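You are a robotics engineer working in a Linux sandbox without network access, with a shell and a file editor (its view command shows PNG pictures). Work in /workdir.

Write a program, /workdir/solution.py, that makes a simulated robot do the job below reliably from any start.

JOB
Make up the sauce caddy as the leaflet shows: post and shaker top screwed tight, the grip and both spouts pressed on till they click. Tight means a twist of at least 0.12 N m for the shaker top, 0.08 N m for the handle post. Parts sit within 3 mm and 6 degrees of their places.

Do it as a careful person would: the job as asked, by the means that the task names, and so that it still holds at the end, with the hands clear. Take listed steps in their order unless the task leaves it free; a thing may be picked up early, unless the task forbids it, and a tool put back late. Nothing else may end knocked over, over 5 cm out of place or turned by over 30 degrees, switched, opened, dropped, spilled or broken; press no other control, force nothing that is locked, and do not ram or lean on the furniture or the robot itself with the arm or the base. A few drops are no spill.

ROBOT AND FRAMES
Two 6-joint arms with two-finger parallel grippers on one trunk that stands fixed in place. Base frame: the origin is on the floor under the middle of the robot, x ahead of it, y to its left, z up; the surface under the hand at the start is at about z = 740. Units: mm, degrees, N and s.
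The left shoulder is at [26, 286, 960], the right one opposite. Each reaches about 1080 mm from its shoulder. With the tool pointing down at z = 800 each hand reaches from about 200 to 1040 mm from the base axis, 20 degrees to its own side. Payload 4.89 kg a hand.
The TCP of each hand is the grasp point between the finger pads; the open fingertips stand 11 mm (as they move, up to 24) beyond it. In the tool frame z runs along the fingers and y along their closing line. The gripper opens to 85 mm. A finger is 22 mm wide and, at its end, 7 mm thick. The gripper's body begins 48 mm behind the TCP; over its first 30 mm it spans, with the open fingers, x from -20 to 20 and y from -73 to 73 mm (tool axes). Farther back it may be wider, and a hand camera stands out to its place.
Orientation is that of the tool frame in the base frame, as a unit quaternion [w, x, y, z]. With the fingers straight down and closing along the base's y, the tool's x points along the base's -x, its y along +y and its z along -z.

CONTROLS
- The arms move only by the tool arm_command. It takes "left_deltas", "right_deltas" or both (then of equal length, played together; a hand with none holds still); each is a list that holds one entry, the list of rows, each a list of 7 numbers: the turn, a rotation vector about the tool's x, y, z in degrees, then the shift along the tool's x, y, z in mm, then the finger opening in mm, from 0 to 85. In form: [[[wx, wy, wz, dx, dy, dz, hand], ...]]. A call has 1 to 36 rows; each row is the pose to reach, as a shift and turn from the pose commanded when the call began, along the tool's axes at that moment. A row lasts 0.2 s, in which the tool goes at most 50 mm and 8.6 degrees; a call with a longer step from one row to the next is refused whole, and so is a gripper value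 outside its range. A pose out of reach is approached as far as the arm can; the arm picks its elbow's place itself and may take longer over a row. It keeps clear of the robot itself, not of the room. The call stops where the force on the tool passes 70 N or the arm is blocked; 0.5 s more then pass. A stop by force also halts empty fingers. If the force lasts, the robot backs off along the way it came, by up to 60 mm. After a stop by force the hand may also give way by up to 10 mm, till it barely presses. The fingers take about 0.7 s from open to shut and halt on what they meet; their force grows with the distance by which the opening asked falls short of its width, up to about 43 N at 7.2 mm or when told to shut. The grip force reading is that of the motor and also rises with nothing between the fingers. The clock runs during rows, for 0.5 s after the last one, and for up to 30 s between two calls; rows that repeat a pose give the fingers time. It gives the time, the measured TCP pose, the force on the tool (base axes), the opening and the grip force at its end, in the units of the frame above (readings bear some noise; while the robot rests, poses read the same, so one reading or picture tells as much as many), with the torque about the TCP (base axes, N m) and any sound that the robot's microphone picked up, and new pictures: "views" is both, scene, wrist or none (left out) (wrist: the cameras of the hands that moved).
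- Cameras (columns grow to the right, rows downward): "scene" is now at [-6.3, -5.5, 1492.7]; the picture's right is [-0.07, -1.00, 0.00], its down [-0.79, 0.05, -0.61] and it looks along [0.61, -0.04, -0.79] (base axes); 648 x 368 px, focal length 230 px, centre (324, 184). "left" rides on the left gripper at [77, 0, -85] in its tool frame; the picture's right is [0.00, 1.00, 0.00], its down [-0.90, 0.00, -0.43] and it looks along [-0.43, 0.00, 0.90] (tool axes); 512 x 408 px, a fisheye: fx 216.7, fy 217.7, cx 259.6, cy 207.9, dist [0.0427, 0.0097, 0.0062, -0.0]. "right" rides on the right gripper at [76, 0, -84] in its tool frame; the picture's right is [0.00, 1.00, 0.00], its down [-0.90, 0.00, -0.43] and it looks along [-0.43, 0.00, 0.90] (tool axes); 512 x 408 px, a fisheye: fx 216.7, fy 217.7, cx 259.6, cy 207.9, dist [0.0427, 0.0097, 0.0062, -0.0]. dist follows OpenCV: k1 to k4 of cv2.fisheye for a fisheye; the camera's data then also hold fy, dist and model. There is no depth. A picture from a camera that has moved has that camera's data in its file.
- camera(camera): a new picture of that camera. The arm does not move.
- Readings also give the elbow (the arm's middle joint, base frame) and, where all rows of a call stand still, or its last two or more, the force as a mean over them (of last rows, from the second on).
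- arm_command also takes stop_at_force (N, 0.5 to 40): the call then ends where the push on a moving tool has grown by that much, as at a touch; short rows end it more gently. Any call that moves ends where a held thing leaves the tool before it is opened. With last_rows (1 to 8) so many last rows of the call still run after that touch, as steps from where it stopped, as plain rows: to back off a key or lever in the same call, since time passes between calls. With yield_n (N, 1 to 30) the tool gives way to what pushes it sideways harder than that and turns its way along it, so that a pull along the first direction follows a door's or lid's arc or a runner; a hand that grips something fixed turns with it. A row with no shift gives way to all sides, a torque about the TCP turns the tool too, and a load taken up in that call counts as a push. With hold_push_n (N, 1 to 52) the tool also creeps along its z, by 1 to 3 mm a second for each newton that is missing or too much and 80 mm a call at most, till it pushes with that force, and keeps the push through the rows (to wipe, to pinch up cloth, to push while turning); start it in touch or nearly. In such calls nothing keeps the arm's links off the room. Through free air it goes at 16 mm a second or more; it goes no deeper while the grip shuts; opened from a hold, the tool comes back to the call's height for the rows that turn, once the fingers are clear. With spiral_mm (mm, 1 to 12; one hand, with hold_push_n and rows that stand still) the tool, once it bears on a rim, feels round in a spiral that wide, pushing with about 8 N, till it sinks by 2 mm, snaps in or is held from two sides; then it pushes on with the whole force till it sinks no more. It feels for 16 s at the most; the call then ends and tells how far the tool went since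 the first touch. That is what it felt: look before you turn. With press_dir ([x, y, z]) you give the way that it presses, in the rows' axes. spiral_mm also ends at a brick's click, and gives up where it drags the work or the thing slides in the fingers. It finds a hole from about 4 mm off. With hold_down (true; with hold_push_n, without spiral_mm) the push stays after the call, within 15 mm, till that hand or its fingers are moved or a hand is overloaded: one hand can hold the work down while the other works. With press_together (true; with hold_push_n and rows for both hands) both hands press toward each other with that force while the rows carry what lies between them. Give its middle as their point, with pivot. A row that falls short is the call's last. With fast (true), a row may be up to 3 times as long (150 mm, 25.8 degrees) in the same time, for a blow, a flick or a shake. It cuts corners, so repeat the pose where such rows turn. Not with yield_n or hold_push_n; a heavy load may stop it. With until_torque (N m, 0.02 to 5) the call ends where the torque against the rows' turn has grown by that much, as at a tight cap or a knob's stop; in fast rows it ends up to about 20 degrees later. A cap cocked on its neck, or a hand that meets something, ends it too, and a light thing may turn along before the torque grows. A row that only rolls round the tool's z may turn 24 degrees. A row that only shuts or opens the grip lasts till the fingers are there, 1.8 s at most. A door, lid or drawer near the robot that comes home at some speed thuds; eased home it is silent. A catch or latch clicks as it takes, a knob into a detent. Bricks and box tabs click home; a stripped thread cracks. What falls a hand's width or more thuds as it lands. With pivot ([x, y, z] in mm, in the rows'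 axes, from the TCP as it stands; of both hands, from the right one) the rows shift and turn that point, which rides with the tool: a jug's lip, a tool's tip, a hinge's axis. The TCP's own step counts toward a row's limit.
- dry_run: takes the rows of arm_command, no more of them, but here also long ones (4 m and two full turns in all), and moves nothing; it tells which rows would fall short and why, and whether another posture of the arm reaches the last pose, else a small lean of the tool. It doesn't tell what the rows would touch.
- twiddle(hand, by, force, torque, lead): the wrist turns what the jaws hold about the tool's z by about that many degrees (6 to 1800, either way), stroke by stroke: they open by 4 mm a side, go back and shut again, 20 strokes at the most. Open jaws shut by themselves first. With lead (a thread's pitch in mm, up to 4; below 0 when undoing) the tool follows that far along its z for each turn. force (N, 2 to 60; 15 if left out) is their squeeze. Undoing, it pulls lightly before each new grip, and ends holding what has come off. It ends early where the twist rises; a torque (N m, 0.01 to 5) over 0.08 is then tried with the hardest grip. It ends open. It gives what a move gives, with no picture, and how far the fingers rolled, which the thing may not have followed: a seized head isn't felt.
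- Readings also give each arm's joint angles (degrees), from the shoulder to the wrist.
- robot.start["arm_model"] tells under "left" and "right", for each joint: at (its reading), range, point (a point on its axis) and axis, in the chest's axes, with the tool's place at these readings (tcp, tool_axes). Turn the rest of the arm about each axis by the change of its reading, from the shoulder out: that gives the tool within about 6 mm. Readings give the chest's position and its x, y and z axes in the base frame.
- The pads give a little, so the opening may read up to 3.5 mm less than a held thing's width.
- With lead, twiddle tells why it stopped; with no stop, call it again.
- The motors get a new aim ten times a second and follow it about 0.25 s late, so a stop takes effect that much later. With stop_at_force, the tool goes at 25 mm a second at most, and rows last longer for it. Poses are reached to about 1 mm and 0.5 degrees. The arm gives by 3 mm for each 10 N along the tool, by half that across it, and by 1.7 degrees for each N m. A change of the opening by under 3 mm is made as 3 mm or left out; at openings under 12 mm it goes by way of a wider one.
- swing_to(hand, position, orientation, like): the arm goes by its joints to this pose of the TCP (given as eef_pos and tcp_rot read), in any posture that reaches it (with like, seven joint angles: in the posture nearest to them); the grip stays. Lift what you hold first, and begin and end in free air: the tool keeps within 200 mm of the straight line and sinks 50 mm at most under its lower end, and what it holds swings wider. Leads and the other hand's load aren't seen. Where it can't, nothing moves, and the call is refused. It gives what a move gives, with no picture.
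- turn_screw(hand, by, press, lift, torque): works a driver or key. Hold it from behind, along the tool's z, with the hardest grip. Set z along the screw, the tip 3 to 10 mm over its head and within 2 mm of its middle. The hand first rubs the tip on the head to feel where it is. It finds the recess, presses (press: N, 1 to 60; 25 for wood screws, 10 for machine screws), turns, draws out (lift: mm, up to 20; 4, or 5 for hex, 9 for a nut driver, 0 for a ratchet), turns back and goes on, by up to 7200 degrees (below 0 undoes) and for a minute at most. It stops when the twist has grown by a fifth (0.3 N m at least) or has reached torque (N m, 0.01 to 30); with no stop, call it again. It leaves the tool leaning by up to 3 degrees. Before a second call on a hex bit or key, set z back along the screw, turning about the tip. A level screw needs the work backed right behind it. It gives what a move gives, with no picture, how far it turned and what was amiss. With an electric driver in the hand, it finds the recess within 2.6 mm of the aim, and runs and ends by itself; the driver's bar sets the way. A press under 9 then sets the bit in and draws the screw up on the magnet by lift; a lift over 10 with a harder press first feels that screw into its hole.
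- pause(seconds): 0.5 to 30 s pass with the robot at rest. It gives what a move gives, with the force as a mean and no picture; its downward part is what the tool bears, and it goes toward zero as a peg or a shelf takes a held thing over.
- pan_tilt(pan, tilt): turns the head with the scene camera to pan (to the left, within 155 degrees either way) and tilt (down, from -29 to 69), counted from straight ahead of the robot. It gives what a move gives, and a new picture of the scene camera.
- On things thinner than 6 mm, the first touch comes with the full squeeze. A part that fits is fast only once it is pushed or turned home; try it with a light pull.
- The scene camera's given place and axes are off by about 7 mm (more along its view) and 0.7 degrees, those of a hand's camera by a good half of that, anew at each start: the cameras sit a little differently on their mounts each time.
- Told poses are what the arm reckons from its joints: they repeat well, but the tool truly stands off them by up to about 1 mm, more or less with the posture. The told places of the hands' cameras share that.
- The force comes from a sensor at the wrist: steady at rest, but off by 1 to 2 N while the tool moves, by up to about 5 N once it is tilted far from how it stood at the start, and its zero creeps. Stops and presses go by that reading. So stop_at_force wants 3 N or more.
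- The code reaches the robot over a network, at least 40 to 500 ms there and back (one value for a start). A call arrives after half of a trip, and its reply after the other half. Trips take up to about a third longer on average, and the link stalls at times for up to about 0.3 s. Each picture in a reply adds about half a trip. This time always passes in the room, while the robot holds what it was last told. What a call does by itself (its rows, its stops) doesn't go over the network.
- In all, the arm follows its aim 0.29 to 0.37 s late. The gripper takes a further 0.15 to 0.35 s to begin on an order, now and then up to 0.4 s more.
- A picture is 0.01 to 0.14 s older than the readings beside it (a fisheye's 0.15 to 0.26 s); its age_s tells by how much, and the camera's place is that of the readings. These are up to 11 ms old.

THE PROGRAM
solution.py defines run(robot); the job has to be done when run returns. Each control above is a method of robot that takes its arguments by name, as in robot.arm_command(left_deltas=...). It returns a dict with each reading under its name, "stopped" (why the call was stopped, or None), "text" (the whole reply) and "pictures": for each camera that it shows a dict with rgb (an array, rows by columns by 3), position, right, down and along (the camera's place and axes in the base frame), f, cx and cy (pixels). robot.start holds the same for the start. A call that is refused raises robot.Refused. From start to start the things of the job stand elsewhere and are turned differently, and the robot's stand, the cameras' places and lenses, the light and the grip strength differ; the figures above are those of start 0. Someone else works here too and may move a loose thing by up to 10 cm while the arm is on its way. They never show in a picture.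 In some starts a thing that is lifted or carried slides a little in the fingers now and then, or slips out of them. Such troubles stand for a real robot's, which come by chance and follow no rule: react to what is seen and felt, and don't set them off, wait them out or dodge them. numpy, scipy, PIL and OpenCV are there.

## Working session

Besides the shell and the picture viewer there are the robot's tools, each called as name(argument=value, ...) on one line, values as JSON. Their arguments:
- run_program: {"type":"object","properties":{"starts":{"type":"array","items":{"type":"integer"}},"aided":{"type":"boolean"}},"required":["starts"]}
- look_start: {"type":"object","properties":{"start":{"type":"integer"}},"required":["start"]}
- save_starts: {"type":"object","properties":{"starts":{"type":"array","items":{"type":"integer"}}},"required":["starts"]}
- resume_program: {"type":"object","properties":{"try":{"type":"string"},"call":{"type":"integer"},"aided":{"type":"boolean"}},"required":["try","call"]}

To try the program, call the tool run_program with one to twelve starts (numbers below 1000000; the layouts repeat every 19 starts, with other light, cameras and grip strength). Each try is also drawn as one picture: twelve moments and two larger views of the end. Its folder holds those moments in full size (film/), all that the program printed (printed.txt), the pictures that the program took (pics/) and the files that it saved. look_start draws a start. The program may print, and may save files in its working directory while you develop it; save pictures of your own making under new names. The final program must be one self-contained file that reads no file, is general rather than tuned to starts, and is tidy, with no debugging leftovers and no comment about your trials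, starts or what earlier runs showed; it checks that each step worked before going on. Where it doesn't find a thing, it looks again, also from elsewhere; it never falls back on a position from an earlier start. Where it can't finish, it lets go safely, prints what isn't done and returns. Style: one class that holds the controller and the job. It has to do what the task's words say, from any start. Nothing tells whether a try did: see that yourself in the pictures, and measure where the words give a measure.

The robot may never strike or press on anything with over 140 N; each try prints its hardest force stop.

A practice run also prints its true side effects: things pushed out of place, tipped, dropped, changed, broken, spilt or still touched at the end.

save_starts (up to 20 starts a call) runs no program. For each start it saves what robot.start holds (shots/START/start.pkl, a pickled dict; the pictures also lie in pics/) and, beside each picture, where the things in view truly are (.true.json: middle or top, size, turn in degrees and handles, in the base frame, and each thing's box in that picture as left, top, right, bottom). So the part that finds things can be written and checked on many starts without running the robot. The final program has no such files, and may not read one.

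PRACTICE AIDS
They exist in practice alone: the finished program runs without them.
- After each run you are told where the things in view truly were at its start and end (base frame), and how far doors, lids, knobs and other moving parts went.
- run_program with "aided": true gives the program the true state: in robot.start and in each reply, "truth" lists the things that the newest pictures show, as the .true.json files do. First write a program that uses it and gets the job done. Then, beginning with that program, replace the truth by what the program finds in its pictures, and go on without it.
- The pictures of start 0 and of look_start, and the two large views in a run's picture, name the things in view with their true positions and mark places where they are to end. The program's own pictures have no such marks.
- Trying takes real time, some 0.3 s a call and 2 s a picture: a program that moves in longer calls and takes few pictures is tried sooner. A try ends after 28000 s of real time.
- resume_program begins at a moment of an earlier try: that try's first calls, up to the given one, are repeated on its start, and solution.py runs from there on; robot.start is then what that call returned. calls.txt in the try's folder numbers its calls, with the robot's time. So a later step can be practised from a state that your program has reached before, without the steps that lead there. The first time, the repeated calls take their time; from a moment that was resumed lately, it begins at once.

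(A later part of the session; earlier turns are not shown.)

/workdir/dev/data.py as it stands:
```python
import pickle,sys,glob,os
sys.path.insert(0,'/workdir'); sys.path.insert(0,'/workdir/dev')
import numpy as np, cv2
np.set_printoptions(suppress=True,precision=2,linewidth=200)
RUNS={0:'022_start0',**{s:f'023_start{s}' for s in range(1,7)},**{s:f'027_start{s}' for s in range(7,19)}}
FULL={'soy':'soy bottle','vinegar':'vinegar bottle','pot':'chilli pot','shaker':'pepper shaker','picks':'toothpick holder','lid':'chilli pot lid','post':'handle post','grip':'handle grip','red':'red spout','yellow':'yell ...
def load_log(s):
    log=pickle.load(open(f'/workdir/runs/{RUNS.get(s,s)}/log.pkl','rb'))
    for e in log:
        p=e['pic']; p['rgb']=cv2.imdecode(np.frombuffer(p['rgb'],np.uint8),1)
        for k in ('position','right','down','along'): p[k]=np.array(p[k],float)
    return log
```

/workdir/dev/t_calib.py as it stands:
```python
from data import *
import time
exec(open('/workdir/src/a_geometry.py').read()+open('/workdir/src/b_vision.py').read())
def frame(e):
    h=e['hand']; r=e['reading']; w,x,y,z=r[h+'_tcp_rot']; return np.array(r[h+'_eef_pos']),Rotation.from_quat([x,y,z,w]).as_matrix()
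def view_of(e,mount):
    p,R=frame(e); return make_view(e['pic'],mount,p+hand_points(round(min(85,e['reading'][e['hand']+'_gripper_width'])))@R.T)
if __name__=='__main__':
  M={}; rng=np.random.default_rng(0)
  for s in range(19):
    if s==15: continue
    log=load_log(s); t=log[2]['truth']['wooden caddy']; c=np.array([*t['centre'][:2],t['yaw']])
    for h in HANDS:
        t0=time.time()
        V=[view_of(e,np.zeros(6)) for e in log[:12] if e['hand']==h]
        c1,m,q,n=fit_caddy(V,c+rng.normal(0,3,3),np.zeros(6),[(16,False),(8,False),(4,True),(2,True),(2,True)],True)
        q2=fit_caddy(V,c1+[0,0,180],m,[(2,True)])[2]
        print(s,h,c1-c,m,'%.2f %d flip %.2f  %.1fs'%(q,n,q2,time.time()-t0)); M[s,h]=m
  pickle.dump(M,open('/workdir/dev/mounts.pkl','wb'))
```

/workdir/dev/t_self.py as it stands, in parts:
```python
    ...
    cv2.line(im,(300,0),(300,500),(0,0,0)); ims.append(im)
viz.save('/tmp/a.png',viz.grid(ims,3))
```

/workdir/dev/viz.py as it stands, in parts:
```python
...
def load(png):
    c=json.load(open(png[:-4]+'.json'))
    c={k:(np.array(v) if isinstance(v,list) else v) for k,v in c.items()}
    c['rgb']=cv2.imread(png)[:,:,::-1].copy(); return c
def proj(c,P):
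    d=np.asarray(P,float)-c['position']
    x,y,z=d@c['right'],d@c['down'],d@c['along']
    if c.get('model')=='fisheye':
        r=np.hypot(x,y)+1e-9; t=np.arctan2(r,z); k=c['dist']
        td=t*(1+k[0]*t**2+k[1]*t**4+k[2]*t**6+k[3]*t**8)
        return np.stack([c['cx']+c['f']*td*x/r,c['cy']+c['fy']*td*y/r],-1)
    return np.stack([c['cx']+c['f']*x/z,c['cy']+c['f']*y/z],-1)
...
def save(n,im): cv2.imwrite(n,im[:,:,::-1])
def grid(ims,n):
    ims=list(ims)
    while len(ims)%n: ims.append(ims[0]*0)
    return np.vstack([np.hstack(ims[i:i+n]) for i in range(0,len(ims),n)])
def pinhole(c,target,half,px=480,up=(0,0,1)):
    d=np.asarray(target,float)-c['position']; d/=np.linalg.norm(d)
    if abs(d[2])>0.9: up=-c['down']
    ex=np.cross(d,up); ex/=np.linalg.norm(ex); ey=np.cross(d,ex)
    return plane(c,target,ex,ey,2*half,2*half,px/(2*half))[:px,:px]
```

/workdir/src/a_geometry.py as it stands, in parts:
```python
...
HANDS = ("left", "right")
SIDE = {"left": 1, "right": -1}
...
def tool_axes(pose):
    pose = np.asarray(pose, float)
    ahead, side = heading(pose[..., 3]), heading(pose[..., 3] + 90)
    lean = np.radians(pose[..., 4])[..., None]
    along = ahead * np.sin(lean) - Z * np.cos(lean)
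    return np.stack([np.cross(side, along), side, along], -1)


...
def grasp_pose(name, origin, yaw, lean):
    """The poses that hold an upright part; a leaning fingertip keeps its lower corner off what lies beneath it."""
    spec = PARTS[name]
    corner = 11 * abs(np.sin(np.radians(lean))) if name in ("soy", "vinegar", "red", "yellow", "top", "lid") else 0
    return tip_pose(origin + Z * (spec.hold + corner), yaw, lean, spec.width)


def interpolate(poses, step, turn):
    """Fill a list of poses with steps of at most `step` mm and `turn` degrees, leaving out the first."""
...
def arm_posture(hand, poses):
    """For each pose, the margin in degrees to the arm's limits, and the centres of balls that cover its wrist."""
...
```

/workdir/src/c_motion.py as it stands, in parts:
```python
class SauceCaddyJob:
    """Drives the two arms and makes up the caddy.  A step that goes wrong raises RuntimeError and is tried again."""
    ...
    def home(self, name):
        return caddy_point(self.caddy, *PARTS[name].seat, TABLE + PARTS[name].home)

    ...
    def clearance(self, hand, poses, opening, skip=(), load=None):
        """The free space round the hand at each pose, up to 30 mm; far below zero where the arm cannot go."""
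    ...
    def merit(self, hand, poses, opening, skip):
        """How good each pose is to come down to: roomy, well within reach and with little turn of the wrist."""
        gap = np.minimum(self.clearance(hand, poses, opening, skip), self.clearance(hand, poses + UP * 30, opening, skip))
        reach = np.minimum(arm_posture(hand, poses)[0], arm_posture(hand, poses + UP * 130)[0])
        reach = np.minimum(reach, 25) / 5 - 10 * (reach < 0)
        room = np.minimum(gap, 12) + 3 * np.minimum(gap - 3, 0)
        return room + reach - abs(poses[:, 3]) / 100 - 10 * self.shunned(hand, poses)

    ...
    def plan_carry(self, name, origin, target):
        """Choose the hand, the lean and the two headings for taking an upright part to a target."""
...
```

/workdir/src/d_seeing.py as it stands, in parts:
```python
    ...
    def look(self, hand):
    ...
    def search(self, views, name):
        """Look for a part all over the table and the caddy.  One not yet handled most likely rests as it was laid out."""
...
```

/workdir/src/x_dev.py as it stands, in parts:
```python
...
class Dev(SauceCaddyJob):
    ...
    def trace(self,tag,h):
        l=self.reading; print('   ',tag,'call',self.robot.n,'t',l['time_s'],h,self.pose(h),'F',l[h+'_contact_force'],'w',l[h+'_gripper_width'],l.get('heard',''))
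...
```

```bash
cd /workdir && cut -c1-260 runs/031_start8/trace.txt | grep -v "find \(vin\|pot\|sha\|pic\|lid\|red\|yel\|top\|grip\)"; echo; grep -B3 -A14 "fetch red" runs/031_start10/trace.txt | head -24 | cut -c1-200; for s in 4 11; do grep -A16 "aim grip" runs/031_start$s/trace.txt | cut -c1-200; done
```

```text
== survey call 0 t 0.0 pic 0
    caddy 5 [515.8  18.2 173.4] [ 0.6  1.   4.7 -0.1  0.   0.2] 1863 0.90 ([515.0, 19.0, 761.0], 174.0)
    caddy 5 [515.9  19.9 173.7] [-0.4 -6.6  3.1 -0.4  0.   0.5] 1796 0.88 ([515.0, 19.0, 761.0], 174.0)
    caddy 5 [516.2  18.1 353.3] [ 1.   0.3  6.1 -0.2 -0.1  0.4] 1856 0.38 ([515.0, 19.0, 761.0], 174.0)
    caddy 5 [516.1  19.9 353.8] [-0.8 -6.9  4.2 -0.4  0.1  0.5] 1822 0.38 ([515.0, 19.0, 761.0], 174.0)
    find soy 10 636 [ 632.8 -294.8  794. ] tilt 0 0.15 0.04 err [265.8  46.2   0. ] 0
    find soy 10 641 [ 632.8 -294.8  794. ] tilt 0 0.15 0.04 err [265.8  46.2   0. ] 0
    find post 10 209 [335.   51.8 751.7] tilt 94 0.84 0.70 err [ 2.  -0.2  0.7] 95
Setback: not in sight: soy bottle.
  in survey 35 right [ 461.  -271.2  965.4   -0.2    0.2] []
== survey call 37 t 68.9 pic 14
    caddy 10 [515.7  19.  173.5] [] 3542 0.81 ([515.0, 19.0, 761.0], 174.0)
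    find post 10 25 [335.   51.8 751.7] tilt 94 0.85 0.67 err [ 2.  -0.2  0.7] 95
    find soy 10 96 [ 368. -339.  794.] tilt 0 0.39 0.25 err [1. 2. 0.] 0
    find soy 10 101 [ 368. -339.  794.] tilt 0 0.39 0.25 err [1. 2. 0.] 0
Setback: not in sight: soy bottle.
  in survey 61 right [ 464.7 -263.4  965.1   19.9    0.1] []
== survey call 63 t 118.0 pic 24
    caddy 10 [515.8  19.  173.5] [] 3477 0.79 ([515.0, 19.0, 761.0], 174.0)
    find post 10 25 [335.   51.8 751.7] tilt 94 0.85 0.00 err [ 2.  -0.2  0.7] 95
    find soy 10 150 [ 369.5 -340.5  794. ] tilt 0 0.52 0.36 err [2.5 0.5 0. ] 0
== stand post call 87 t 159.9 pic 34
    namespace(merit=np.float64(29.625409708084177), hand='left', pick=array([347.2,  66.3, 768.2,  50. ,  15. ]), put=array([487. ,   1.7, 822.8, -80. , -79.3]), width=np.float64(14.0), spot=array([484.3,  16.5, 770. ]), upright=np.True_)
    find post 1 25 [334.2  51.8 751.7] tilt 94 0.86 0.86 err [ 1.2 -0.2  0.7] 95
    namespace(merit=np.float64(29.587909708084176), hand='left', pick=array([346.4,  66.3, 768.2,  50. ,  15. ]), put=array([487. ,   1.7, 822.8, -80. , -79.3]), width=np.float64(14.0), spot=array([484.3,  16.5, 770. ]), upright=np.True_)
    find post 2 25 [332.   50.2 751.7] tilt 94 0.79 0.77 err [-1.  -1.8  0.7] 95
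    feel post True [-26.4  27.6   1.6] [1.8, -2.8, 0.1]
== fetch post call 101 t 190.2 pic 36
Setback: no free way for the left hand.
  in fetch post 102 left [494.2 -42.  829.6 -79.6 -79.2] []
== survey call 104 t 194.2 pic 36
Setback: no free way for the left hand.
  in survey 104 right [ 399.7 -499.5 1020.6   -0.1   -0.3] []
== survey call 106 t 196.9 pic 36
Setback: no free way for the left hand.
  in survey 106 left [493.2 -40.3 941.5 -80.2 -78.8] []
== survey call 108 t 199.1 pic 36
Setback: no free way for the left hand.
  in survey 108 right [ 399.6 -499.5 1020.6   -0.1   -0.3] []
Not done: handle post, handle grip, soy bottle, vinegar bottle, red spout, yellow spout, chilli pot, pepper shaker, toothpick holder, shaker top, chilli pot lid.

== verify vinegar call 202 t 410.5 pic 31
    caddy 1 [432.7 -39.1  98.5] [] 189 0.99 ([433.0, -39.0, 761.0], 99.0)
    shows vinegar 1 0.72 0.58 True
== fetch red call 204 t 413.0 pic 32
Setback: the left hand fell short.
  in fetch red 207 left [ 360.9 -378.9  961.1    0.1    0. ] []
== survey call 209 t 425.7 pic 32
    caddy 10 [431.8 -39.   98.5] [] 1930 0.85 ([433.0, -39.0, 761.0], 99.0)
    shows vinegar 10 0.73 0.64 True
    shows soy 10 0.54 0.28 True
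    shows grip 10 0.90 0.86 True
    find pot 10 25 [377.  219.8 766. ] tilt 0 0.71 0.18 err [-1.  -0.2  0. ] 0
    find shaker 10 25 [564.5  77.2 776.5] tilt 0 0.87 0.00 err [-0.5 -0.8  0.5] 0
    find picks 10 25 [572.8 147.  776. ] tilt 0 0.85 0.00 err [-0.2  0.   0. ] 0
    find lid 10 25 [ 719. -342.  754.] tilt 0 0.79 0.46 err [ 1. -1.  0.] 0
    find red 10 25 [ 359.8 -410.2  756.5] tilt 0 0.84 0.79 err [-0.2 -1.2  0.5] 0
    find yellow 10 25 [479.8 178.5 756.5] tilt 0 0.87 0.45 err [-0.2  0.5  0.5] 0
    find top 10 25 [479.  245.2 749. ] tilt 0 0.73 0.30 err [0.  0.2 0. ] 0
== fetch red call 233 t 472.4 pic 42
Setback: the left hand fell short.
  in fetch red 236 left [ 361.1 -377.7  962.4  -43.4    0. ] []
== survey call 238 t 485.9 pic 42
    caddy 10 [431.8 -39.2  98.6] [] 1893 0.84 ([433.0, -39.0, 761.0], 99.0)
    shows vinegar 10 0.73 0.62 True
== aim grip call 141 t 287.5 pic 22
    namespace(merit=np.float64(34.0), hand='right', lean=0, pick_yaw=np.float64(0.0), put_yaw=np.float64(0.0))
    caddy 1 [603.8  58.  269.9] [] 393 1.00 ([604.0, 59.0, 761.0], -90.0)
    feel grip True [0.7 0.1 9.6] [-0.3, 0.1, -1.0]
    push 8 turn 0 twist 0.020 call 146 t 305.9 right [645.3  53.9 938.8  -0.3   0.3] F [5.7, 2.9, 6.5] w 33.6 
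    push 12 turn 0 twist -0.001 call 148 t 308.8 right [645.6  54.1 938.6  -0.3   0.6] F [5.9, 0.3, 11.4] w 33.6 
    push 20 turn 0 twist 0.011 call 149 t 310.7 right [646.3  54.  937.2  -0.3   0.6] F [7.1, 0.3, 17.8] w 33.6 snap
== verify grip call 152 t 314.6 pic 23
    caddy 1 [616.6  56.4 264.7] [] 381 1.00 ([617.0, 57.0, 761.0], -95.0)
Setback: the caddy is not where it was.
  in verify grip 154 right [ 668.9   53.7 1056.5   -0.3   -0.1] ['snap']
== survey call 156 t 318.1 pic 24
    caddy 10 [616.9  57.6 264.7] [] 3313 0.81 ([617.0, 57.0, 761.0], -95.0)
    shows grip 10 0.76 1.27 True
    find soy 10 25 [ 487.5 -166.2  794. ] tilt 0 0.69 0.51 err [ 0.5 -0.2  0. ] 0
    find vinegar 10 25 [ 809.2 -320.   799. ] tilt 0 1.01 0.00 err [ 0.2 -2.   0. ] 0
    find pot 10 25 [564.8 342.2 766. ] tilt 0 0.79 0.13 err [-0.2  1.2  0. ] 0
== aim grip call 141 t 291.1 pic 22
    namespace(merit=np.float64(34.0), hand='right', lean=0, pick_yaw=np.float64(0.0), put_yaw=np.float64(0.0))
    caddy 1 [712.5 -25.9 260.3] [] 392 1.00 ([712.0, -25.0, 761.0], -100.0)
    feel grip True [-0.1  0.2  9.4] [0.2, 1.0, -0.6]
    push 8 turn 0 twist -0.000 call 146 t 308.5 right [751.8 -32.4 939.6   0.1  -0.2] F [-2.6, 6.3, 7.7] w 33.6 
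    push 12 turn 0 twist 0.000 call 148 t 311.5 right [753.1 -34.8 938.7  -0.    0.2] F [0.6, 1.3, 12.4] w 33.6 
    push 20 turn 0 twist -0.020 call 149 t 313.4 right [753.3 -34.6 937.7   0.    0.2] F [0.9, 1.2, 18.7] w 33.6 snap
== verify grip call 152 t 317.3 pic 23
    caddy 1 [725.5 -27.9 255.5] [] 374 1.00 ([724.0, -27.0, 761.0], -105.0)
Setback: the caddy is not where it was.
  in verify grip 154 right [ 777.6  -34.3 1056.2    0.     0. ] ['snap']
== survey call 156 t 320.9 pic 24
    caddy 10 [724.2 -27.7 255.5] [] 3287 0.86 ([724.0, -27.0, 761.0], -105.0)
    shows grip 10 0.71 1.06 True
    find soy 10 25 [ 707.5 -222.8  794. ] tilt 0 0.64 0.58 err [ 1.5 -0.8  0. ] 0
    find vinegar 10 25 [ 584.5 -216.8  799. ] tilt 0 0.77 0.72 err [-0.5 -0.8  0. ] 0
    find pot 10 25 [631.  223.5 766. ] tilt 0 0.78 0.36 err [ 0.  -0.5  0. ] 0
```

```bash
cd /workdir/dev && cat > tight.py <<'E'
import pickle,sys,glob,re
for d in sys.argv[1:]:
    try: log=pickle.load(open(d+'/log.pkl','rb'))
    except Exception: continue
    out=[d.split('/')[-1]]
    for n,a,b in (('post','handle post','wooden caddy'),('top','shaker top','pepper shaker')):
        A=[e for e in log if e['tag']=='aim '+n]; B=[e for e in log if e['tag']=='verify '+n]
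        if A and B:
            r=lambda e:e['truth'][a]['yaw']-e['truth'][b]['yaw']
            tot={'post':1440,'top':540}[n]
            out.append('%s %+.0f'%(n,(r(A[-1])-r(B[-1])-tot+180)%360-180))
    tr=open(d+'/trace.txt').read()
    if '== aim top' in tr:
        part=tr.split('== aim top')[-1].split('== verify top')[0]
        out.append(' '.join(re.findall(r'turn \d+ twist (\S+)',part)))
        out.append(re.findall(r'lean=(-?\d+), first.*sweep=\D*(?:64\()?(\d+)',part)[-1:])
    print(*out)
E
python3 tight.py ../runs/031*
```

```text
031_start1 post +1 top +0 0.024 -0.026 -0.045 0.012 0.069 0.189 0.217 [('20', '120')]
031_start10 post +2
031_start11 post +0 top +1 0.034 0.028 0.015 0.048 0.082 0.218 0.258 [('10', '120')]
031_start12 post +0 top -8 0.128 0.137 0.123 0.157 0.154 0.235 0.231 [('20', '120')]
031_start13 post -1 top +1 -0.015 0.027 -0.042 0.016 0.024 0.171 0.201 [('20', '120')]
031_start2 post +0 top -7 -0.037 -0.023 -0.055 -0.067 0.010 0.115 0.122 0.161 0.163 [('20', '115')]
031_start3 post +0 top +0 0.075 0.087 0.095 0.119 0.210 0.293 0.229 [('20', '120')]
031_start4 post +1 top +1 0.033 0.012 0.032 -0.000 0.059 0.081 0.151 0.143 [('10', '115')]
031_start5 post +0 top +0 0.068 0.025 0.037 0.059 0.049 0.083 0.199 0.240 [('20', '120')]
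031_start6 post +0 top -12 -0.010 0.031 0.003 -0.003 0.062 0.115 0.060 0.153 0.155 [('-20', '120')]
031_start8
031_start9 post +0 top -7 0.058 0.010 0.016 0.021 0.001 0.166 0.130 0.117 0.122 0.094 0.117 0.098 0.099 0.128 0.146 [('20', '120')]
```

```bash
cd /workdir && cat dev/e_self.py; head -c 1500 runs/028_start0/printed.txt; python3 - <<'E'
import pickle,collections,re
D=pickle.load(open('/workdir/dev/self2.pkl','rb')); print(type(D),len(D)); print(D[0]); 
E
grep -l "^+4\|^-4" runs/*/printed.txt | xargs cat | cut -c1-130 | awk '{print $1,$(NF-9),$(NF-8),$0}' | sed 's/top \[.*\]//' | cut -c1-110 | tail -38
```

```text
import pickle,time
def run(robot):
    j=SauceCaddyJob(robot); out=[]; rng=np.random.default_rng(1); t0=time.time()
    for h in HANDS: j.move(h,[500,170*SIDE[h],1060,0,0])
    for h in HANDS:
        o=HANDS[h=='left']
        j.move(o,[400,500*SIDE[o],1020,0,0]); j.move(h,[520,100*SIDE[h],1000,0,0])
        start=j.pose(h); p,R=j.frame(h); n=0
        while n<1300:
            lean=rng.choice([0,12,-12,24,-24,36,-36,48,-48,60,-60,75,-75,90])
            g=np.array([rng.uniform(290,600),rng.uniform(-460,460),rng.uniform(745,1040),rng.uniform(-175,175),lean])
            mid=np.r_[max(g[0],520),g[1],1000,g[3],0]
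            path=interpolate([start,mid,np.r_[g[:2],max(g[2],900),g[3:]],g],120,25)
            if arm_posture(h,interpolate([start,*path],30,8))[0].min()<1: continue
            rows=np.c_[Rotation.from_matrix(R.T@tool_axes(path)).as_rotvec(degrees=True),(path[:,:3]-p)@R,np.full(len(path),40)]
            try: rep=robot.dry_run(**{h+'_deltas':[rows.tolist()]})
            except robot.Refused as e: continue
            n+=1; out.append((h,path,rep['text']))
    pickle.dump(out,open('self.pkl','wb')); print(time.time()-t0)
258.8348813056946
<class 'tuple'> 2
[[ 1.00000000e+00  5.20717813e+02  8.66983696e+01  9.99680000e+02
   2.00982444e+01 -9.17650728e-02]
 [ 1.00000000e+00  5.21435625e+02  7.37967393e+01  9.99760000e+02
   4.03111948e+01 -6.88238046e-02]
 [ 1.00000000e+00  5.22153438e+02  6.08951089e+01  9.99840000e+02
   6.05241453e+01 -4.58825364e-02]
 ...
 [-1.00000000e+00  4.41322390e+02  3.73760012e+00  1.01368613e+03
   1.13779974e+02  1.20000000e+01]
 [-1.00000000e+00  3.62644780e+02  3.73760012e+00  1.02737227e+03
   1.13779974e+02  2.40000000e+01]
 [-1.00000000e+00  3.62644780e+02  3.73760012e+00  1.02737227e+03
   1.13779974e+02  2.40000000e+01]]
handed  145.0 1 shaker 114.0 rel 31.0  
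start  145.0 1 shaker 115.0 rel 30.0  
-4  149.0 1 shaker 115.0 rel 34.0  
-4  153.0 1 shaker 115.0 rel 38.0  
-4  157.0 1 shaker 115.0 rel 42.0  
-4  161.0 1 shaker 115.0 rel 46.0  
-4  165.0 1 shaker 115.0 rel 50.0  
-4  169.0 1 shaker 115.0 rel 54.0  
-4  173.0 1 shaker 115.0 rel 58.0  
-4  177.0 1 shaker 115.0 rel 62.0  
-4  -179.0 1 shaker 115.0 rel 66.0  
-4  -175.0 0 shaker 115.0 rel 70.0  
-4  -171.0 1 shaker 115.0 rel 74.0  
-4  -167.0 0 shaker 115.0 rel 78.0  
+4  -170.0 1 shaker 114.0 rel 76.0  
+4  -174.0 0 shaker 115.0 rel 71.0  
+4  -179.0 1 shaker 114.0 rel 67.0  
+4  177.0 1 shaker 114.0 rel 63.0  
+4  173.0 1 shaker 114.0 rel 59.0  
+4  169.0 1 shaker 114.0 rel 55.0  
+4  166.0 1 shaker 114.0 rel 52.0  
+4  161.0 1 shaker 114.0 rel 47.0  
+4  158.0 1 shaker 114.0 rel 44.0  
+4  154.0 1 shaker 114.0 rel 40.0  
+4  150.0 1 shaker 114.0 rel 36.0  
+4  146.0 0 shaker 114.0 rel 32.0  
+4  142.0 0 shaker 114.0 rel 28.0  
+4  138.0 0 shaker 114.0 rel 24.0  
+4  134.0 0 shaker 114.0 rel 20.0  
+4  133.0 1 shaker 113.0 rel 20.0  
+4  133.0 1 shaker 113.0 rel 20.0  
+4  133.0 1 shaker 114.0 rel 19.0  
+4  133.0 1 shaker 114.0 rel 19.0  
+4  133.0 1 shaker 114.0 rel 19.0  
+4  133.0 0 shaker 113.0 rel 20.0  
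+4  133.0 1 shaker 113.0 rel 20.0  
+4  133.0 0 shaker 114.0 rel 19.0  
+4  133.0 0 shaker 114.0 rel 19.0  
```

```bash
cd /workdir && grep -l "^+4\|^-4" runs/*/printed.txt | xargs cat | grep "^+4\|^-4\|^start" | sed 's/.*\(Tz [-0-9.]*\).*\(rel [0-9.]*\).*/\1 \2/' | tr '\n' ';'; echo; python3 - <<'E'
import pickle,collections,re
D=pickle.load(open('/workdir/runs/028_start0/self.pkl','rb'))
seen=collections.Counter()
for h,p,t in D:
    k=re.sub(r'[-\d.]+','N',t)[:260]
    if seen[k]==0 and len(seen)<9: print(t[:700]); print('--')
    seen[k]+=1
print(len(seen))
E
cat dev/t_self2.py | head -40
```

```text
start yaw -59.8 z 885.4 [ 0.  -0.2 -0.1] Tz 0.010 post 57.0 770.0 caddy -90.0  ;+4 yaw -143.7 z 885.2 [-1.2  0.9  6.7] Tz 0.010 post -27.0 770.0 caddy -90.0  ;+4 yaw -148.0 z 885.2 [-1.4  0.8  6.7] Tz 0.010 post -32.0 770.0 caddy -90.0  ;+4 yaw -151.8 z 885.2 [-1.1  0.6  4.1] Tz 0.020 post -35.0 770.0 caddy -90.0  ;+4 yaw -155.8 z 885.2 [-0.9  0.1  4.4] Tz 0.040 post -39.0 770.0 caddy -90.0  ;+4 yaw -159.6 z 885.2 [-1.3  0.9  6.5] Tz 0.070 post -43.0 770.0 caddy -90.0  ;+4 yaw -163.9 z 885.1 [-1.6  0.5  6.6] Tz 0.110 post -47.0 770.0 caddy -90.0  ;+4 yaw -167.6 z 885.1 [-1.3  0.4  6.3] Tz 0.120 post -51.0 770.0 caddy -90.0  ;+4 yaw -171.7 z 885.1 [-1.2  0.8  6.4] Tz 0.140 post -55.0 770.0 caddy -90.0  ;+4 yaw -175.6 z 885.1 [-1.1  0.6  6.5] Tz 0.130 post -58.0 770.0 caddy -90.0  ;+4 yaw -179.5 z 885.1 [-1.4  0.3  6.8] Tz 0.170 post -61.0 770.0 caddy -90.0  ;+4 yaw -183.7 z 885.0 [-0.4  0.4  6.5] Tz 0.190 post -61.0 770.0 caddy -90.0  ;+4 yaw -187.6 z 884.9 [1.4 0.2 5.6] Tz 0.160 post -61.0 770.0 caddy -90.0  ;+4 yaw -191.7 z 884.8 [1.5 0.3 6.5] Tz 0.140 post -61.0 770.0 caddy -90.0  ;+4 yaw -195.7 z 884.8 [-1.8  1.2  6. ] Tz 0.180 post -61.0 770.0 caddy -90.0  ;+4 yaw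 -199.7 z 884.7 [0.7 0.9 5.8] Tz 0.220 post -61.0 770.0 caddy -90.0  ;+4 yaw -203.7 z 884.6 [0.8 0.8 6.3] Tz 0.170 post -61.0 770.0 caddy -90.0  ;+4 yaw -204.4 z 884.6 [1.  3.3 5.8] Tz 0.130 post -61.0 770.0 caddy -90.0  ;+4 yaw -204.5 z 884.6 [4.3 5.8 6. ] Tz 0.080 post -61.0 770.0 caddy -90.0  ;+4 yaw -204.7 z 884.6 [5.  6.6 5.8] Tz -0.040 post -61.0 770.0 caddy -90.0  ;+4 yaw -204.8 z 884.7 [5.  6.4 5.3] Tz -0.120 post -62.0 770.0 caddy -91.0  ;-4 yaw -201.8 z 884.7 [4.3 5.7 5.5] Tz -0.110 post -61.0 770.0 caddy -90.0  ;-4 yaw -197.8 z 884.7 [4.1 5.8 5.8] Tz -0.150 post -61.0 770.0 caddy -90.0  ;-4 yaw -193.9 z 884.7 [3.5 5.9 5.8] Tz -0.140 post -59.0 770.0 caddy -90.0  ;-4 yaw -189.8 z 884.7 [2.9 6.5 7.7] Tz -0.160 post -55.0 770.0 caddy -90.0  ;-4 yaw -185.8 z 884.7 [3.8 5.9 5.7] Tz -0.130 post -52.0 770.0 caddy -90.0  ;-4 yaw -181.5 z 884.7 [4.1 5.7 5.2] Tz -0.120 post -48.0 770.0 caddy -90.0  ;-4 yaw -177.7 z 884.7 [3.2 5.7 5.6] Tz -0.110 post -44.0 770.0 caddy -90.0  ;-4 yaw -173.7 z 884.7 [3.7 5.7 6.1] Tz -0.070 post -40.0 770.0 caddy -90.0  ;-4 yaw -169.7 z 884.5 [3.8 5.6 5.9] Tz -0.050 post -36.0 770.0 caddy -90.0  ;-4 yaw -165.4 z 884.5 [0.6 6.5 7.1] Tz -0.020 post -32.0 770.0 caddy -90.0  ;-4 yaw -161.8 z 884.5 [1.  5.9 6.2] Tz -0.030 post -28.0 770.0 caddy -90.0  ;-4 yaw -157.5 z 884.5 [1.4 6.1 6.6] Tz -0.040 post -24.0 770.0 caddy -90.0  ;-4 yaw -153.8 z 884.5 [1.7 5.7 6.1] Tz -0.040 post -20.0 770.0 caddy -90.0  ;-4 yaw -149.7 z 884.5 [1.9 6.5 4.7] Tz -0.020 post -16.0 770.0 caddy -90.0  ;Tz -0.010 rel 30.0;Tz -0.150 rel 34.0;Tz -0.110 rel 38.0;Tz -0.090 rel 42.0;Tz -0.050 rel 46.0;Tz -0.040 rel 50.0;Tz -0.030 rel 54.0;Tz -0.050 rel 58.0;Tz -0.030 rel 62.0;Tz -0.040 rel 66.0;Tz -0.030 rel 70.0;Tz -0.040 rel 74.0;Tz -0.010 rel 78.0;Tz 0.010 rel 76.0;Tz 0.000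 rel 71.0;Tz 0.010 rel 67.0;Tz 0.010 rel 63.0;Tz 0.010 rel 59.0;Tz 0.010 rel 55.0;Tz 0.010 rel 52.0;Tz 0.030 rel 47.0;Tz 0.050 rel 44.0;Tz 0.090 rel 40.0;Tz 0.120 rel 36.0;Tz 0.160 rel 32.0;Tz 0.180 rel 28.0;Tz 0.190 rel 24.0;Tz 0.210 rel 20.0;Tz 0.580 rel 20.0;Tz 0.460 rel 20.0;Tz 0.390 rel 19.0;Tz 0.290 rel 19.0;Tz 0.340 rel 19.0;Tz 0.480 rel 20.0;Tz 0.520 rel 20.0;Tz 0.450 rel 19.0;Tz 0.290 rel 19.0;
every row is in reach
--
left hand would fall short: row 6, 7 (row 6: joint 4 at its end (1 is at the shoulder); short by 7.0 mm and 6.0 degrees; no clear posture reaches the last pose from here; it does with the tool turned by [7.0, 8.0, -11.0] degrees about the base axes)
--
left hand would fall short: row 9, 10 (row 9: the arm would meet the other arm; short by 10.0 mm and 2.0 degrees; no clear posture reaches the last pose from here; it does with the tool turned by [12.0, -9.0, 0.0] degrees about the base axes)
--
left hand would fall short: row 9, 10 (row 9: the arm would meet the other arm; short by 40.0 mm and 21.0 degrees; no clear posture reaches the last pose from here)
--
left hand would fall short: row 6, 7 (row 6: joint 4 at its end (1 is at the shoulder); short by 14.0 mm and 11.0 degrees; another posture of the arm reaches the last pose)
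--
left hand would fall short: row 8 (row 8: the arm would meet the robot's body; short by 43.0 mm and 0.0 degrees; no clear posture reaches the last pose from here; it does with the tool turned by [1.0, 11.0, -11.0] degrees about the base axes)
--
left hand would fall short: row 10, 11 (row 10: the arm would meet the robot's body; short by 8.0 mm and 4.0 degrees; no clear posture reaches the last pose from here; it does with the tool turned by [5.0, -14.0, 0.0] degrees about the base axes)
--
left hand would fall short: row 9 (row 9: the arm would meet the other arm; short by 39.0 mm and 0.0 degrees; no clear posture reaches the last pose from here; it does with the tool turned by [-8.0, 12.0, 0.0] degrees about the base axes)
--
left hand would fall short: row 6 (row 6: the arm would meet the robot's body; short by 89.0 mm and 0.0 degrees; another posture of the arm reaches the last pose)
--
25
from t_calib import *
import re
D=pickle.load(open('../runs/028_start0/self.pkl','rb'))
def feats(hand,poses):
    axes, sign = tool_axes(poses), -SIDE[hand]
    shoulder = np.array([60.0, 420.0 * SIDE[hand], 960.0])
    wrist = poses[:, :3] - 242 * axes[:, :, 2]
    x, y = (wrist - shoulder)[:, :2].T
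    bearing = np.degrees(np.arctan2(y, x) - sign * np.arcsin(np.minimum(134 / np.hypot(x, y), 1)))
    ahead, side = heading(bearing), heading(bearing + 90)
    link = unit(np.cross(axes[:, :, 2], side)); middle = wrist - 100 * link
    r=np.sum((middle - shoulder) * ahead, 1); hz=middle[:, 2] - shoulder[2]; span = np.hypot(r,hz)
    elbow = np.degrees(np.arccos(np.clip((span ** 2 - 425 ** 2 - 392 ** 2) / (2 * 425 * 392), -1, 1)))
    up=np.degrees(np.arctan2(hz,r)+np.arccos(np.clip((span**2+425**2-392**2)/(2*425*span),-1,1)))
    fore=up-elbow; la=np.degrees(np.arctan2(link[:,2],np.sum(link*ahead,1)))
    other=np.hypot(wrist[:,0]-60,wrist[:,1]+420*SIDE[hand])
    return np.c_[elbow,up,fore,la,(la-fore+180)%360-180,sign*np.degrees(np.arcsin(np.sum(axes[:,:,2]*side,1))),wrist*[1,SIDE[hand],1],other,r]
OK=[];B=[]
for h,path,t in D:
    m=re.search(r'fall short: row (\d+)',t); k=int(m.group(1))-1 if m else len(path)
    if k: OK.append(feats(h,path[:k]))
    if m: B.append((re.search(r'\(row \d+: ([^;]*); short by ([\d.]+) mm and ([\d.]+)',t).groups(),h,path[k],feats(h,path[k:k+1])[0]))
OK=np.vstack(OK); np.set_printoptions(precision=0)
print('elbow up fore link fold sidelean wrist other r')
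for g,h,p,f in sorted(B,key=lambda b:(b[0][0],b[3][4])):
    if 'other' not in g[0]: print(g[0][-12:],g[1],h[0],p[2:],f)
print(np.percentile(OK,[0,.1,1,99,99.9,100],axis=0))
o=np.array([f for g,h,p,f in B if 'other' in g[0]]); print('other',np.sort(o[:,9]), [(d,(OK[:,9]<d).sum()) for d in (250,300,330,360,400)])
```

```bash
cd /workdir/dev && cat > mock.py <<'E'
from data import *
import time
exec(''.join(open('/workdir/src/%s.py'%f).read() for f in ('a_geometry','b_vision','c_motion','d_seeing','e_steps')))
def job_at(e):
    class R: start=dict(e['reading']); Refused=KeyError
    j=SauceCaddyJob(R()); j.table,j.leaflet,j.caddy=e['room']; j.places=dict(e['places']); j.mount=e['mount']; j.tint=dict(e['tint'])
    j.seated={n:SimpleNamespace(fast=True,turned=0) for n in e['seated']}; j.calibrated=True
    return j
def view_at(j,e):
    j.reading=e['reading']; j.robot.camera=lambda camera:{'pictures':{camera:e['pic']}}; return j.look(e['hand'])
E
python3 - <<'E'
from mock import *
L=load_log('031_start10'); j=job_at(L[31]); yaws=np.arange(-195,196,15.)
for h in HANDS:
  for lean in (0,12,-12):
    print(h,lean,j.merit(h,grasp_pose('red',j.places['red'][0],yaws,lean),46,('red',)).max(),j.merit(h,grasp_pose('red',j.home('red'),yaws,lean),40,('red','soy')).max())
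print(j.table)
L=load_log('031_start8'); j=job_at(L[35]); j.places['post']=(np.array([484.3,16.5,770]),Z); j.opening['left']=26
s=np.array([494.2,-42,829.6,-79.6,-79.2]); print(j.clearance('left',s,26),arm_posture('left',s[None])[0])
p=j.plan_carry('post',j.places['post'][0],j.home('post')); print(p)
for z in (830,900,960,1020,1100):
    a=s.copy(); a[2]=z; P=interpolate([a,[400,500,max(z,1020),0,0]],40,8); print(z,j.clearance('left',P,26),'\n',arm_posture('left',P)[0])
import viz
ims=[]
for i in range(14):
    e=L[i]; t=e['truth']['soy bottle']; px=viz.proj(e['pic'],t['centre'])
    if 0<px[0]<512 and 0<px[1]<408:
        im=viz.pinhole(e['pic'],t['centre'],110,250); cv2.putText(im,'%d %s'%(i,e['hand']),(5,15),0,.5,(255,255,0),1); ims.append(im)
viz.save('/tmp/a.png',viz.grid(ims,5))
E
```

```text
left 0 12.24542638606852 16.55
left 12 13.229693422143907 16.55
left -12 14.429693422143906 16.7
right 0 -434.3828736780321 16.55
right 12 11.448997525847192 15.8
right -12 13.16292680478146 16.7
[ 302.  794. -432.  284.]
[-100.91] [-0.91]
namespace(merit=np.float64(34.0), hand='left', lean=0, pick_yaw=np.float64(0.0), put_yaw=np.float64(0.0))
830 [ 3.45  1.38 -2.88  4.95 25.49 30.   30.   30.   30.   30.   30.   30.   30.   30.   30.  ] 
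 [22.96 28.36 31.04 33.5  35.74 37.75 39.57 41.22 42.76 40.08 36.1  32.79 26.02 21.05 19.49]
900 [ 3.45  4.91  7.64 19.78 30.   30.   30.   30.   30.   30.   30.   30.   30.   30.   30.  ] 
 [20.05 28.36 31.04 33.5  35.74 37.75 39.57 41.22 42.76 42.36 38.06 34.06 26.02 21.62 19.49]
960 [30. 30. 30. 30. 30. 30. 30. 30. 30. 30. 30. 30. 30. 30. 30.] 
 [15.11 28.36 31.04 33.5  35.74 37.75 39.57 41.22 42.76 44.28 39.82 34.06 26.02 22.12 19.49]
1020 [30. 30. 30. 30. 30. 30. 30. 30. 30. 30. 30. 30. 30. 30. 30.] 
 [ 6.54 24.66 31.04 33.5  35.74 37.75 39.57 41.22 42.76 44.28 41.65 34.06 26.16 22.62 19.49]
1100 [-115.   30.   30.   30.   30.   30.   30.   30.   30.   30.   30.   30.   30.   30.   30.] 
 [-15.    10.3   25.96  33.5   35.74  37.75  39.57  41.22  42.76  44.28  44.89  40.61  36.79  33.4   30.38]
```

View /tmp/a.png

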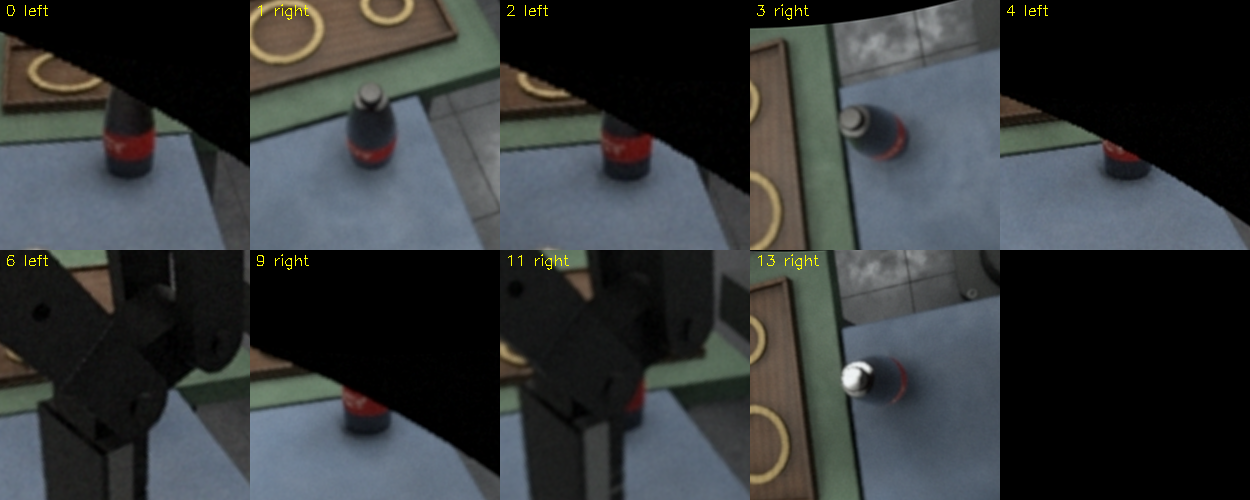

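```bash
cd /workdir && for d in runs/029_* runs/031_*; do awk '/== aim grip/{f=1} f&&/caddy 1/{c=c" "$3$4$5} f&&/feel grip/{o=o" | "$4" "$5" "$6" "$7} f&&/push 8/{o=o" spiral t="$10} /== aim grip/{t0=$7} /== fetch soy|== survey/{if(f){print FILENAME,"t0",t0,o,c; f=0}}' $d/trace.txt; done | sed 's/runs.//; s/.trace.txt//' | cut -c1-200; grep -B6 -A3 "Setback" runs/031_start13/trace.txt | cut -c1-170; grep -A32 "aim yellow" runs/031_start4/trace.txt | cut -c1-150 | head -22
```

```text
029_start0 t0 275.9  | [ 0.6 -0. 10.7] spiral t=287.1  [530.7-10.9269.6] [530.2-11.4269.5]
029_start7 t0 292.4  | [ 0.2 -0.5 11.1] spiral t=306.1  [436.9-69.9185.3] [436.6-70.5185.4]
031_start1 t0 306.8  | [-0.4 0.4 1.2] [0.2,  [594.-119.4 [594.1-119.2
031_start10 t0 310.4  | [-0.6 -0.2 1.4] [0.0,  [431.6-39.198.5] [430.9-39.398.4]
031_start11 t0 291.1  | [-0.1 0.2 9.4] [0.2, spiral t=308.5  [712.5-25.9260.3] [725.5-27.9255.5]
031_start12 t0 333.1  | [0.8 0.9 3.5] [0.1,  [680.7-46.8290.8] [680.8-46.7290.7]
031_start13 t0 290.1  | [ 0.8 -0.5 10.3] spiral t=300.2  [579.451.8256.3] [579.751.5256.4]
031_start2 t0 333.8  | [ 0.3 0.2 10.3] spiral t=345.1  [706.20.8267.4] [706.1.2267.4]
031_start3 t0 303.6  | [0.1 0.5 1.5] [0.6,  [696.7-32.270.4] [696.5-31.9270.4]
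031_start4 t0 287.5  | [0.7 0.1 9.6] [-0.3, spiral t=305.9  [603.858.269.9] [616.656.4264.7]
031_start5 t0 302.2  | [ 0.7 -0.2 1.5]  [729.7-43.8250.8] [730.1-44.250.8]
031_start6 t0 318.4  | [-0.2 0.1 1.3] [-0.5,  [623.-3.89.5] [622.9-3.189.6]
031_start9 t0 307.1  | [-0.4 0. 1.2] [0.1,  [647.1-20.270.8] [647.-19.9270.8]
== aim pot call 263 t 488.4 pic 42
    namespace(merit=np.float64(31.784962159595437), hand='right', lean=0, pick_yaw=np.float64(30.0), put_yaw=np.float64(-45.0))
    caddy 1 [581.3  51.9 257.8] [] 83 0.63 ([580.0, 52.0, 761.0], -104.0)
    feel pot True [-0.1  0.6  0.2] [0.5, -0.6, 0.8]
== verify pot call 270 t 502.5 pic 43
    caddy 1 [585.4  73.7 256.2] [] 221 0.22 ([580.0, 52.0, 761.0], -104.0)
Setback: the caddy is not where it was.
  in verify pot 272 right [580.1 113.3 943.4 -45.1   0.2] []
== survey call 274 t 506.8 pic 44
    caddy 10 [579.6  51.7 256.2] [] 1581 0.84 ([580.0, 52.0, 761.0], -104.0)
== aim yellow call 275 t 515.4 pic 48
    namespace(merit=np.float64(33.55), hand='left', lean=0, pick_yaw=np.float64(0.0), put_yaw=np.float64(45.0))
    caddy 1 [617.3  58.6 264.7] [] 214 0.80 ([617.0, 57.0, 761.0], -95.0)
    feel yellow True [ 1.7  0.9 10.1] [-0.3, 0.0, 0.9]
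    feel yellow True [ 1.5  1.9 10. ] [-0.2, 0.2, -0.3]
    feel yellow True [0.3 0.6 9.9] [-0.1, 0.2, 0.4]
    feel yellow True [ 0.3  2.3 10. ] [-0.1, 0.2, 0.6]
    feel yellow True [0.7 1.3 9.8] [-0.1, 0.2, 0.0]
    feel yellow True [ 3.5  2.2 10.1] [-0.3, 0.1, 0.5]
    feel yellow True [ 1.4 -0.4  9.8] [0.1, 0.5, 0.3]
    feel yellow True [2.3 3.1 9.6] [0.0, 0.3, 0.5]
    feel yellow True [1.4 3.1 9.8] [-0.6, 0.1, 0.9]
    feel yellow True [ 3.7 -0.5 10. ] [-0.3, 0.4, 0.7]
    feel yellow True [1.8 4.2 9.7] [0.1, 0.4, 0.6]
    feel yellow True [-0.9  0.8  9.2] [-0.3, 0.6, 0.0]
    feel yellow True [-1.1  0.8  9.5] [-0.4, 0.2, 0.5]
    feel yellow True [-0.7  1.5  9.6] [-0.2, 0.3, 0.5]
    feel yellow True [-0.9 -0.6  1.3] [-0.2, 0.1, 0.7]
    push 12 turn 0 twist -0.010 call 322 t 575.6 left [640.3 -12.5 885.6  44.8   0.5] F [-1.2, 0.4, 11.8] w 28.0 
    push 20 turn 0 twist -0.001 call 323 t 577.5 left [640.2 -12.6 885.3  44.8   0.6] F [-1.6, 0.0, 19.4] w 28.0 
    push 25 turn 0 twist -0.000 call 330 t 588.9 left [640.7 -13.4 899.5  44.8   0.4] F [-3.5, 1.0, 25.0] w 13.6 
    push 33 turn 0 twist 0.028 call 331 t 590.8 left [641.1 -13.9 898.5  44.8   0.4] F [-5.7, 1.1, 33.4] w 14.0 snap
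```

```bash
cd /workdir/dev && python3 - <<'E'
from mock import *
import re
D=pickle.load(open('../runs/028_start0/self.pkl','rb'))
OK=[];B=[]
def f(h,P):
    w=P[:,:3]-242*tool_axes(P)[:,:,2]; p=np.array([400,-500*SIDE[h]]); m,balls=arm_posture(h,P)
    return np.c_[m,np.linalg.norm(P[:,:2]-p,axis=1),np.linalg.norm(w[:,:2]-p,axis=1),np.linalg.norm(balls[:,:,:2]-p,axis=2).min(1)]
for h,path,t in D:
    m=re.search(r'fall short: row (\d+)',t); k=int(m.group(1))-1 if m else len(path)
    if k: OK.append(f(h,path[:k]))
    if m: B.append((re.search(r'\(row \d+: ([^;]*);',t).group(1),h,path[k],f(h,path[k:k+1])[0]))
OK=np.vstack(OK); np.set_printoptions(precision=0)
R=[b for b in B if b[3][0]>0]; print(len(B),len(R))
F=np.array([b[3] for b in R if 'other' in b[0]])
for d in (150,180,200,230,260,300):
    print(d,'left',(F[:,1:3].min(1)>d).sum(),(F[:,1:].min(1)>d).sum(),'ok lost',((OK[:,1:3].min(1)<d)&(OK[:,0]>0)).sum(),len(OK))
for b in R:
    if b[3][1:3].min()>230: print(b)
E
```

```text
92 2
150 left 1 1 ok lost 18 18107
180 left 1 1 ok lost 49 18107
200 left 1 1 ok lost 92 18107
230 left 0 0 ok lost 289 18107
260 left 0 0 ok lost 610 18107
300 left 0 0 ok lost 1175 18107
```

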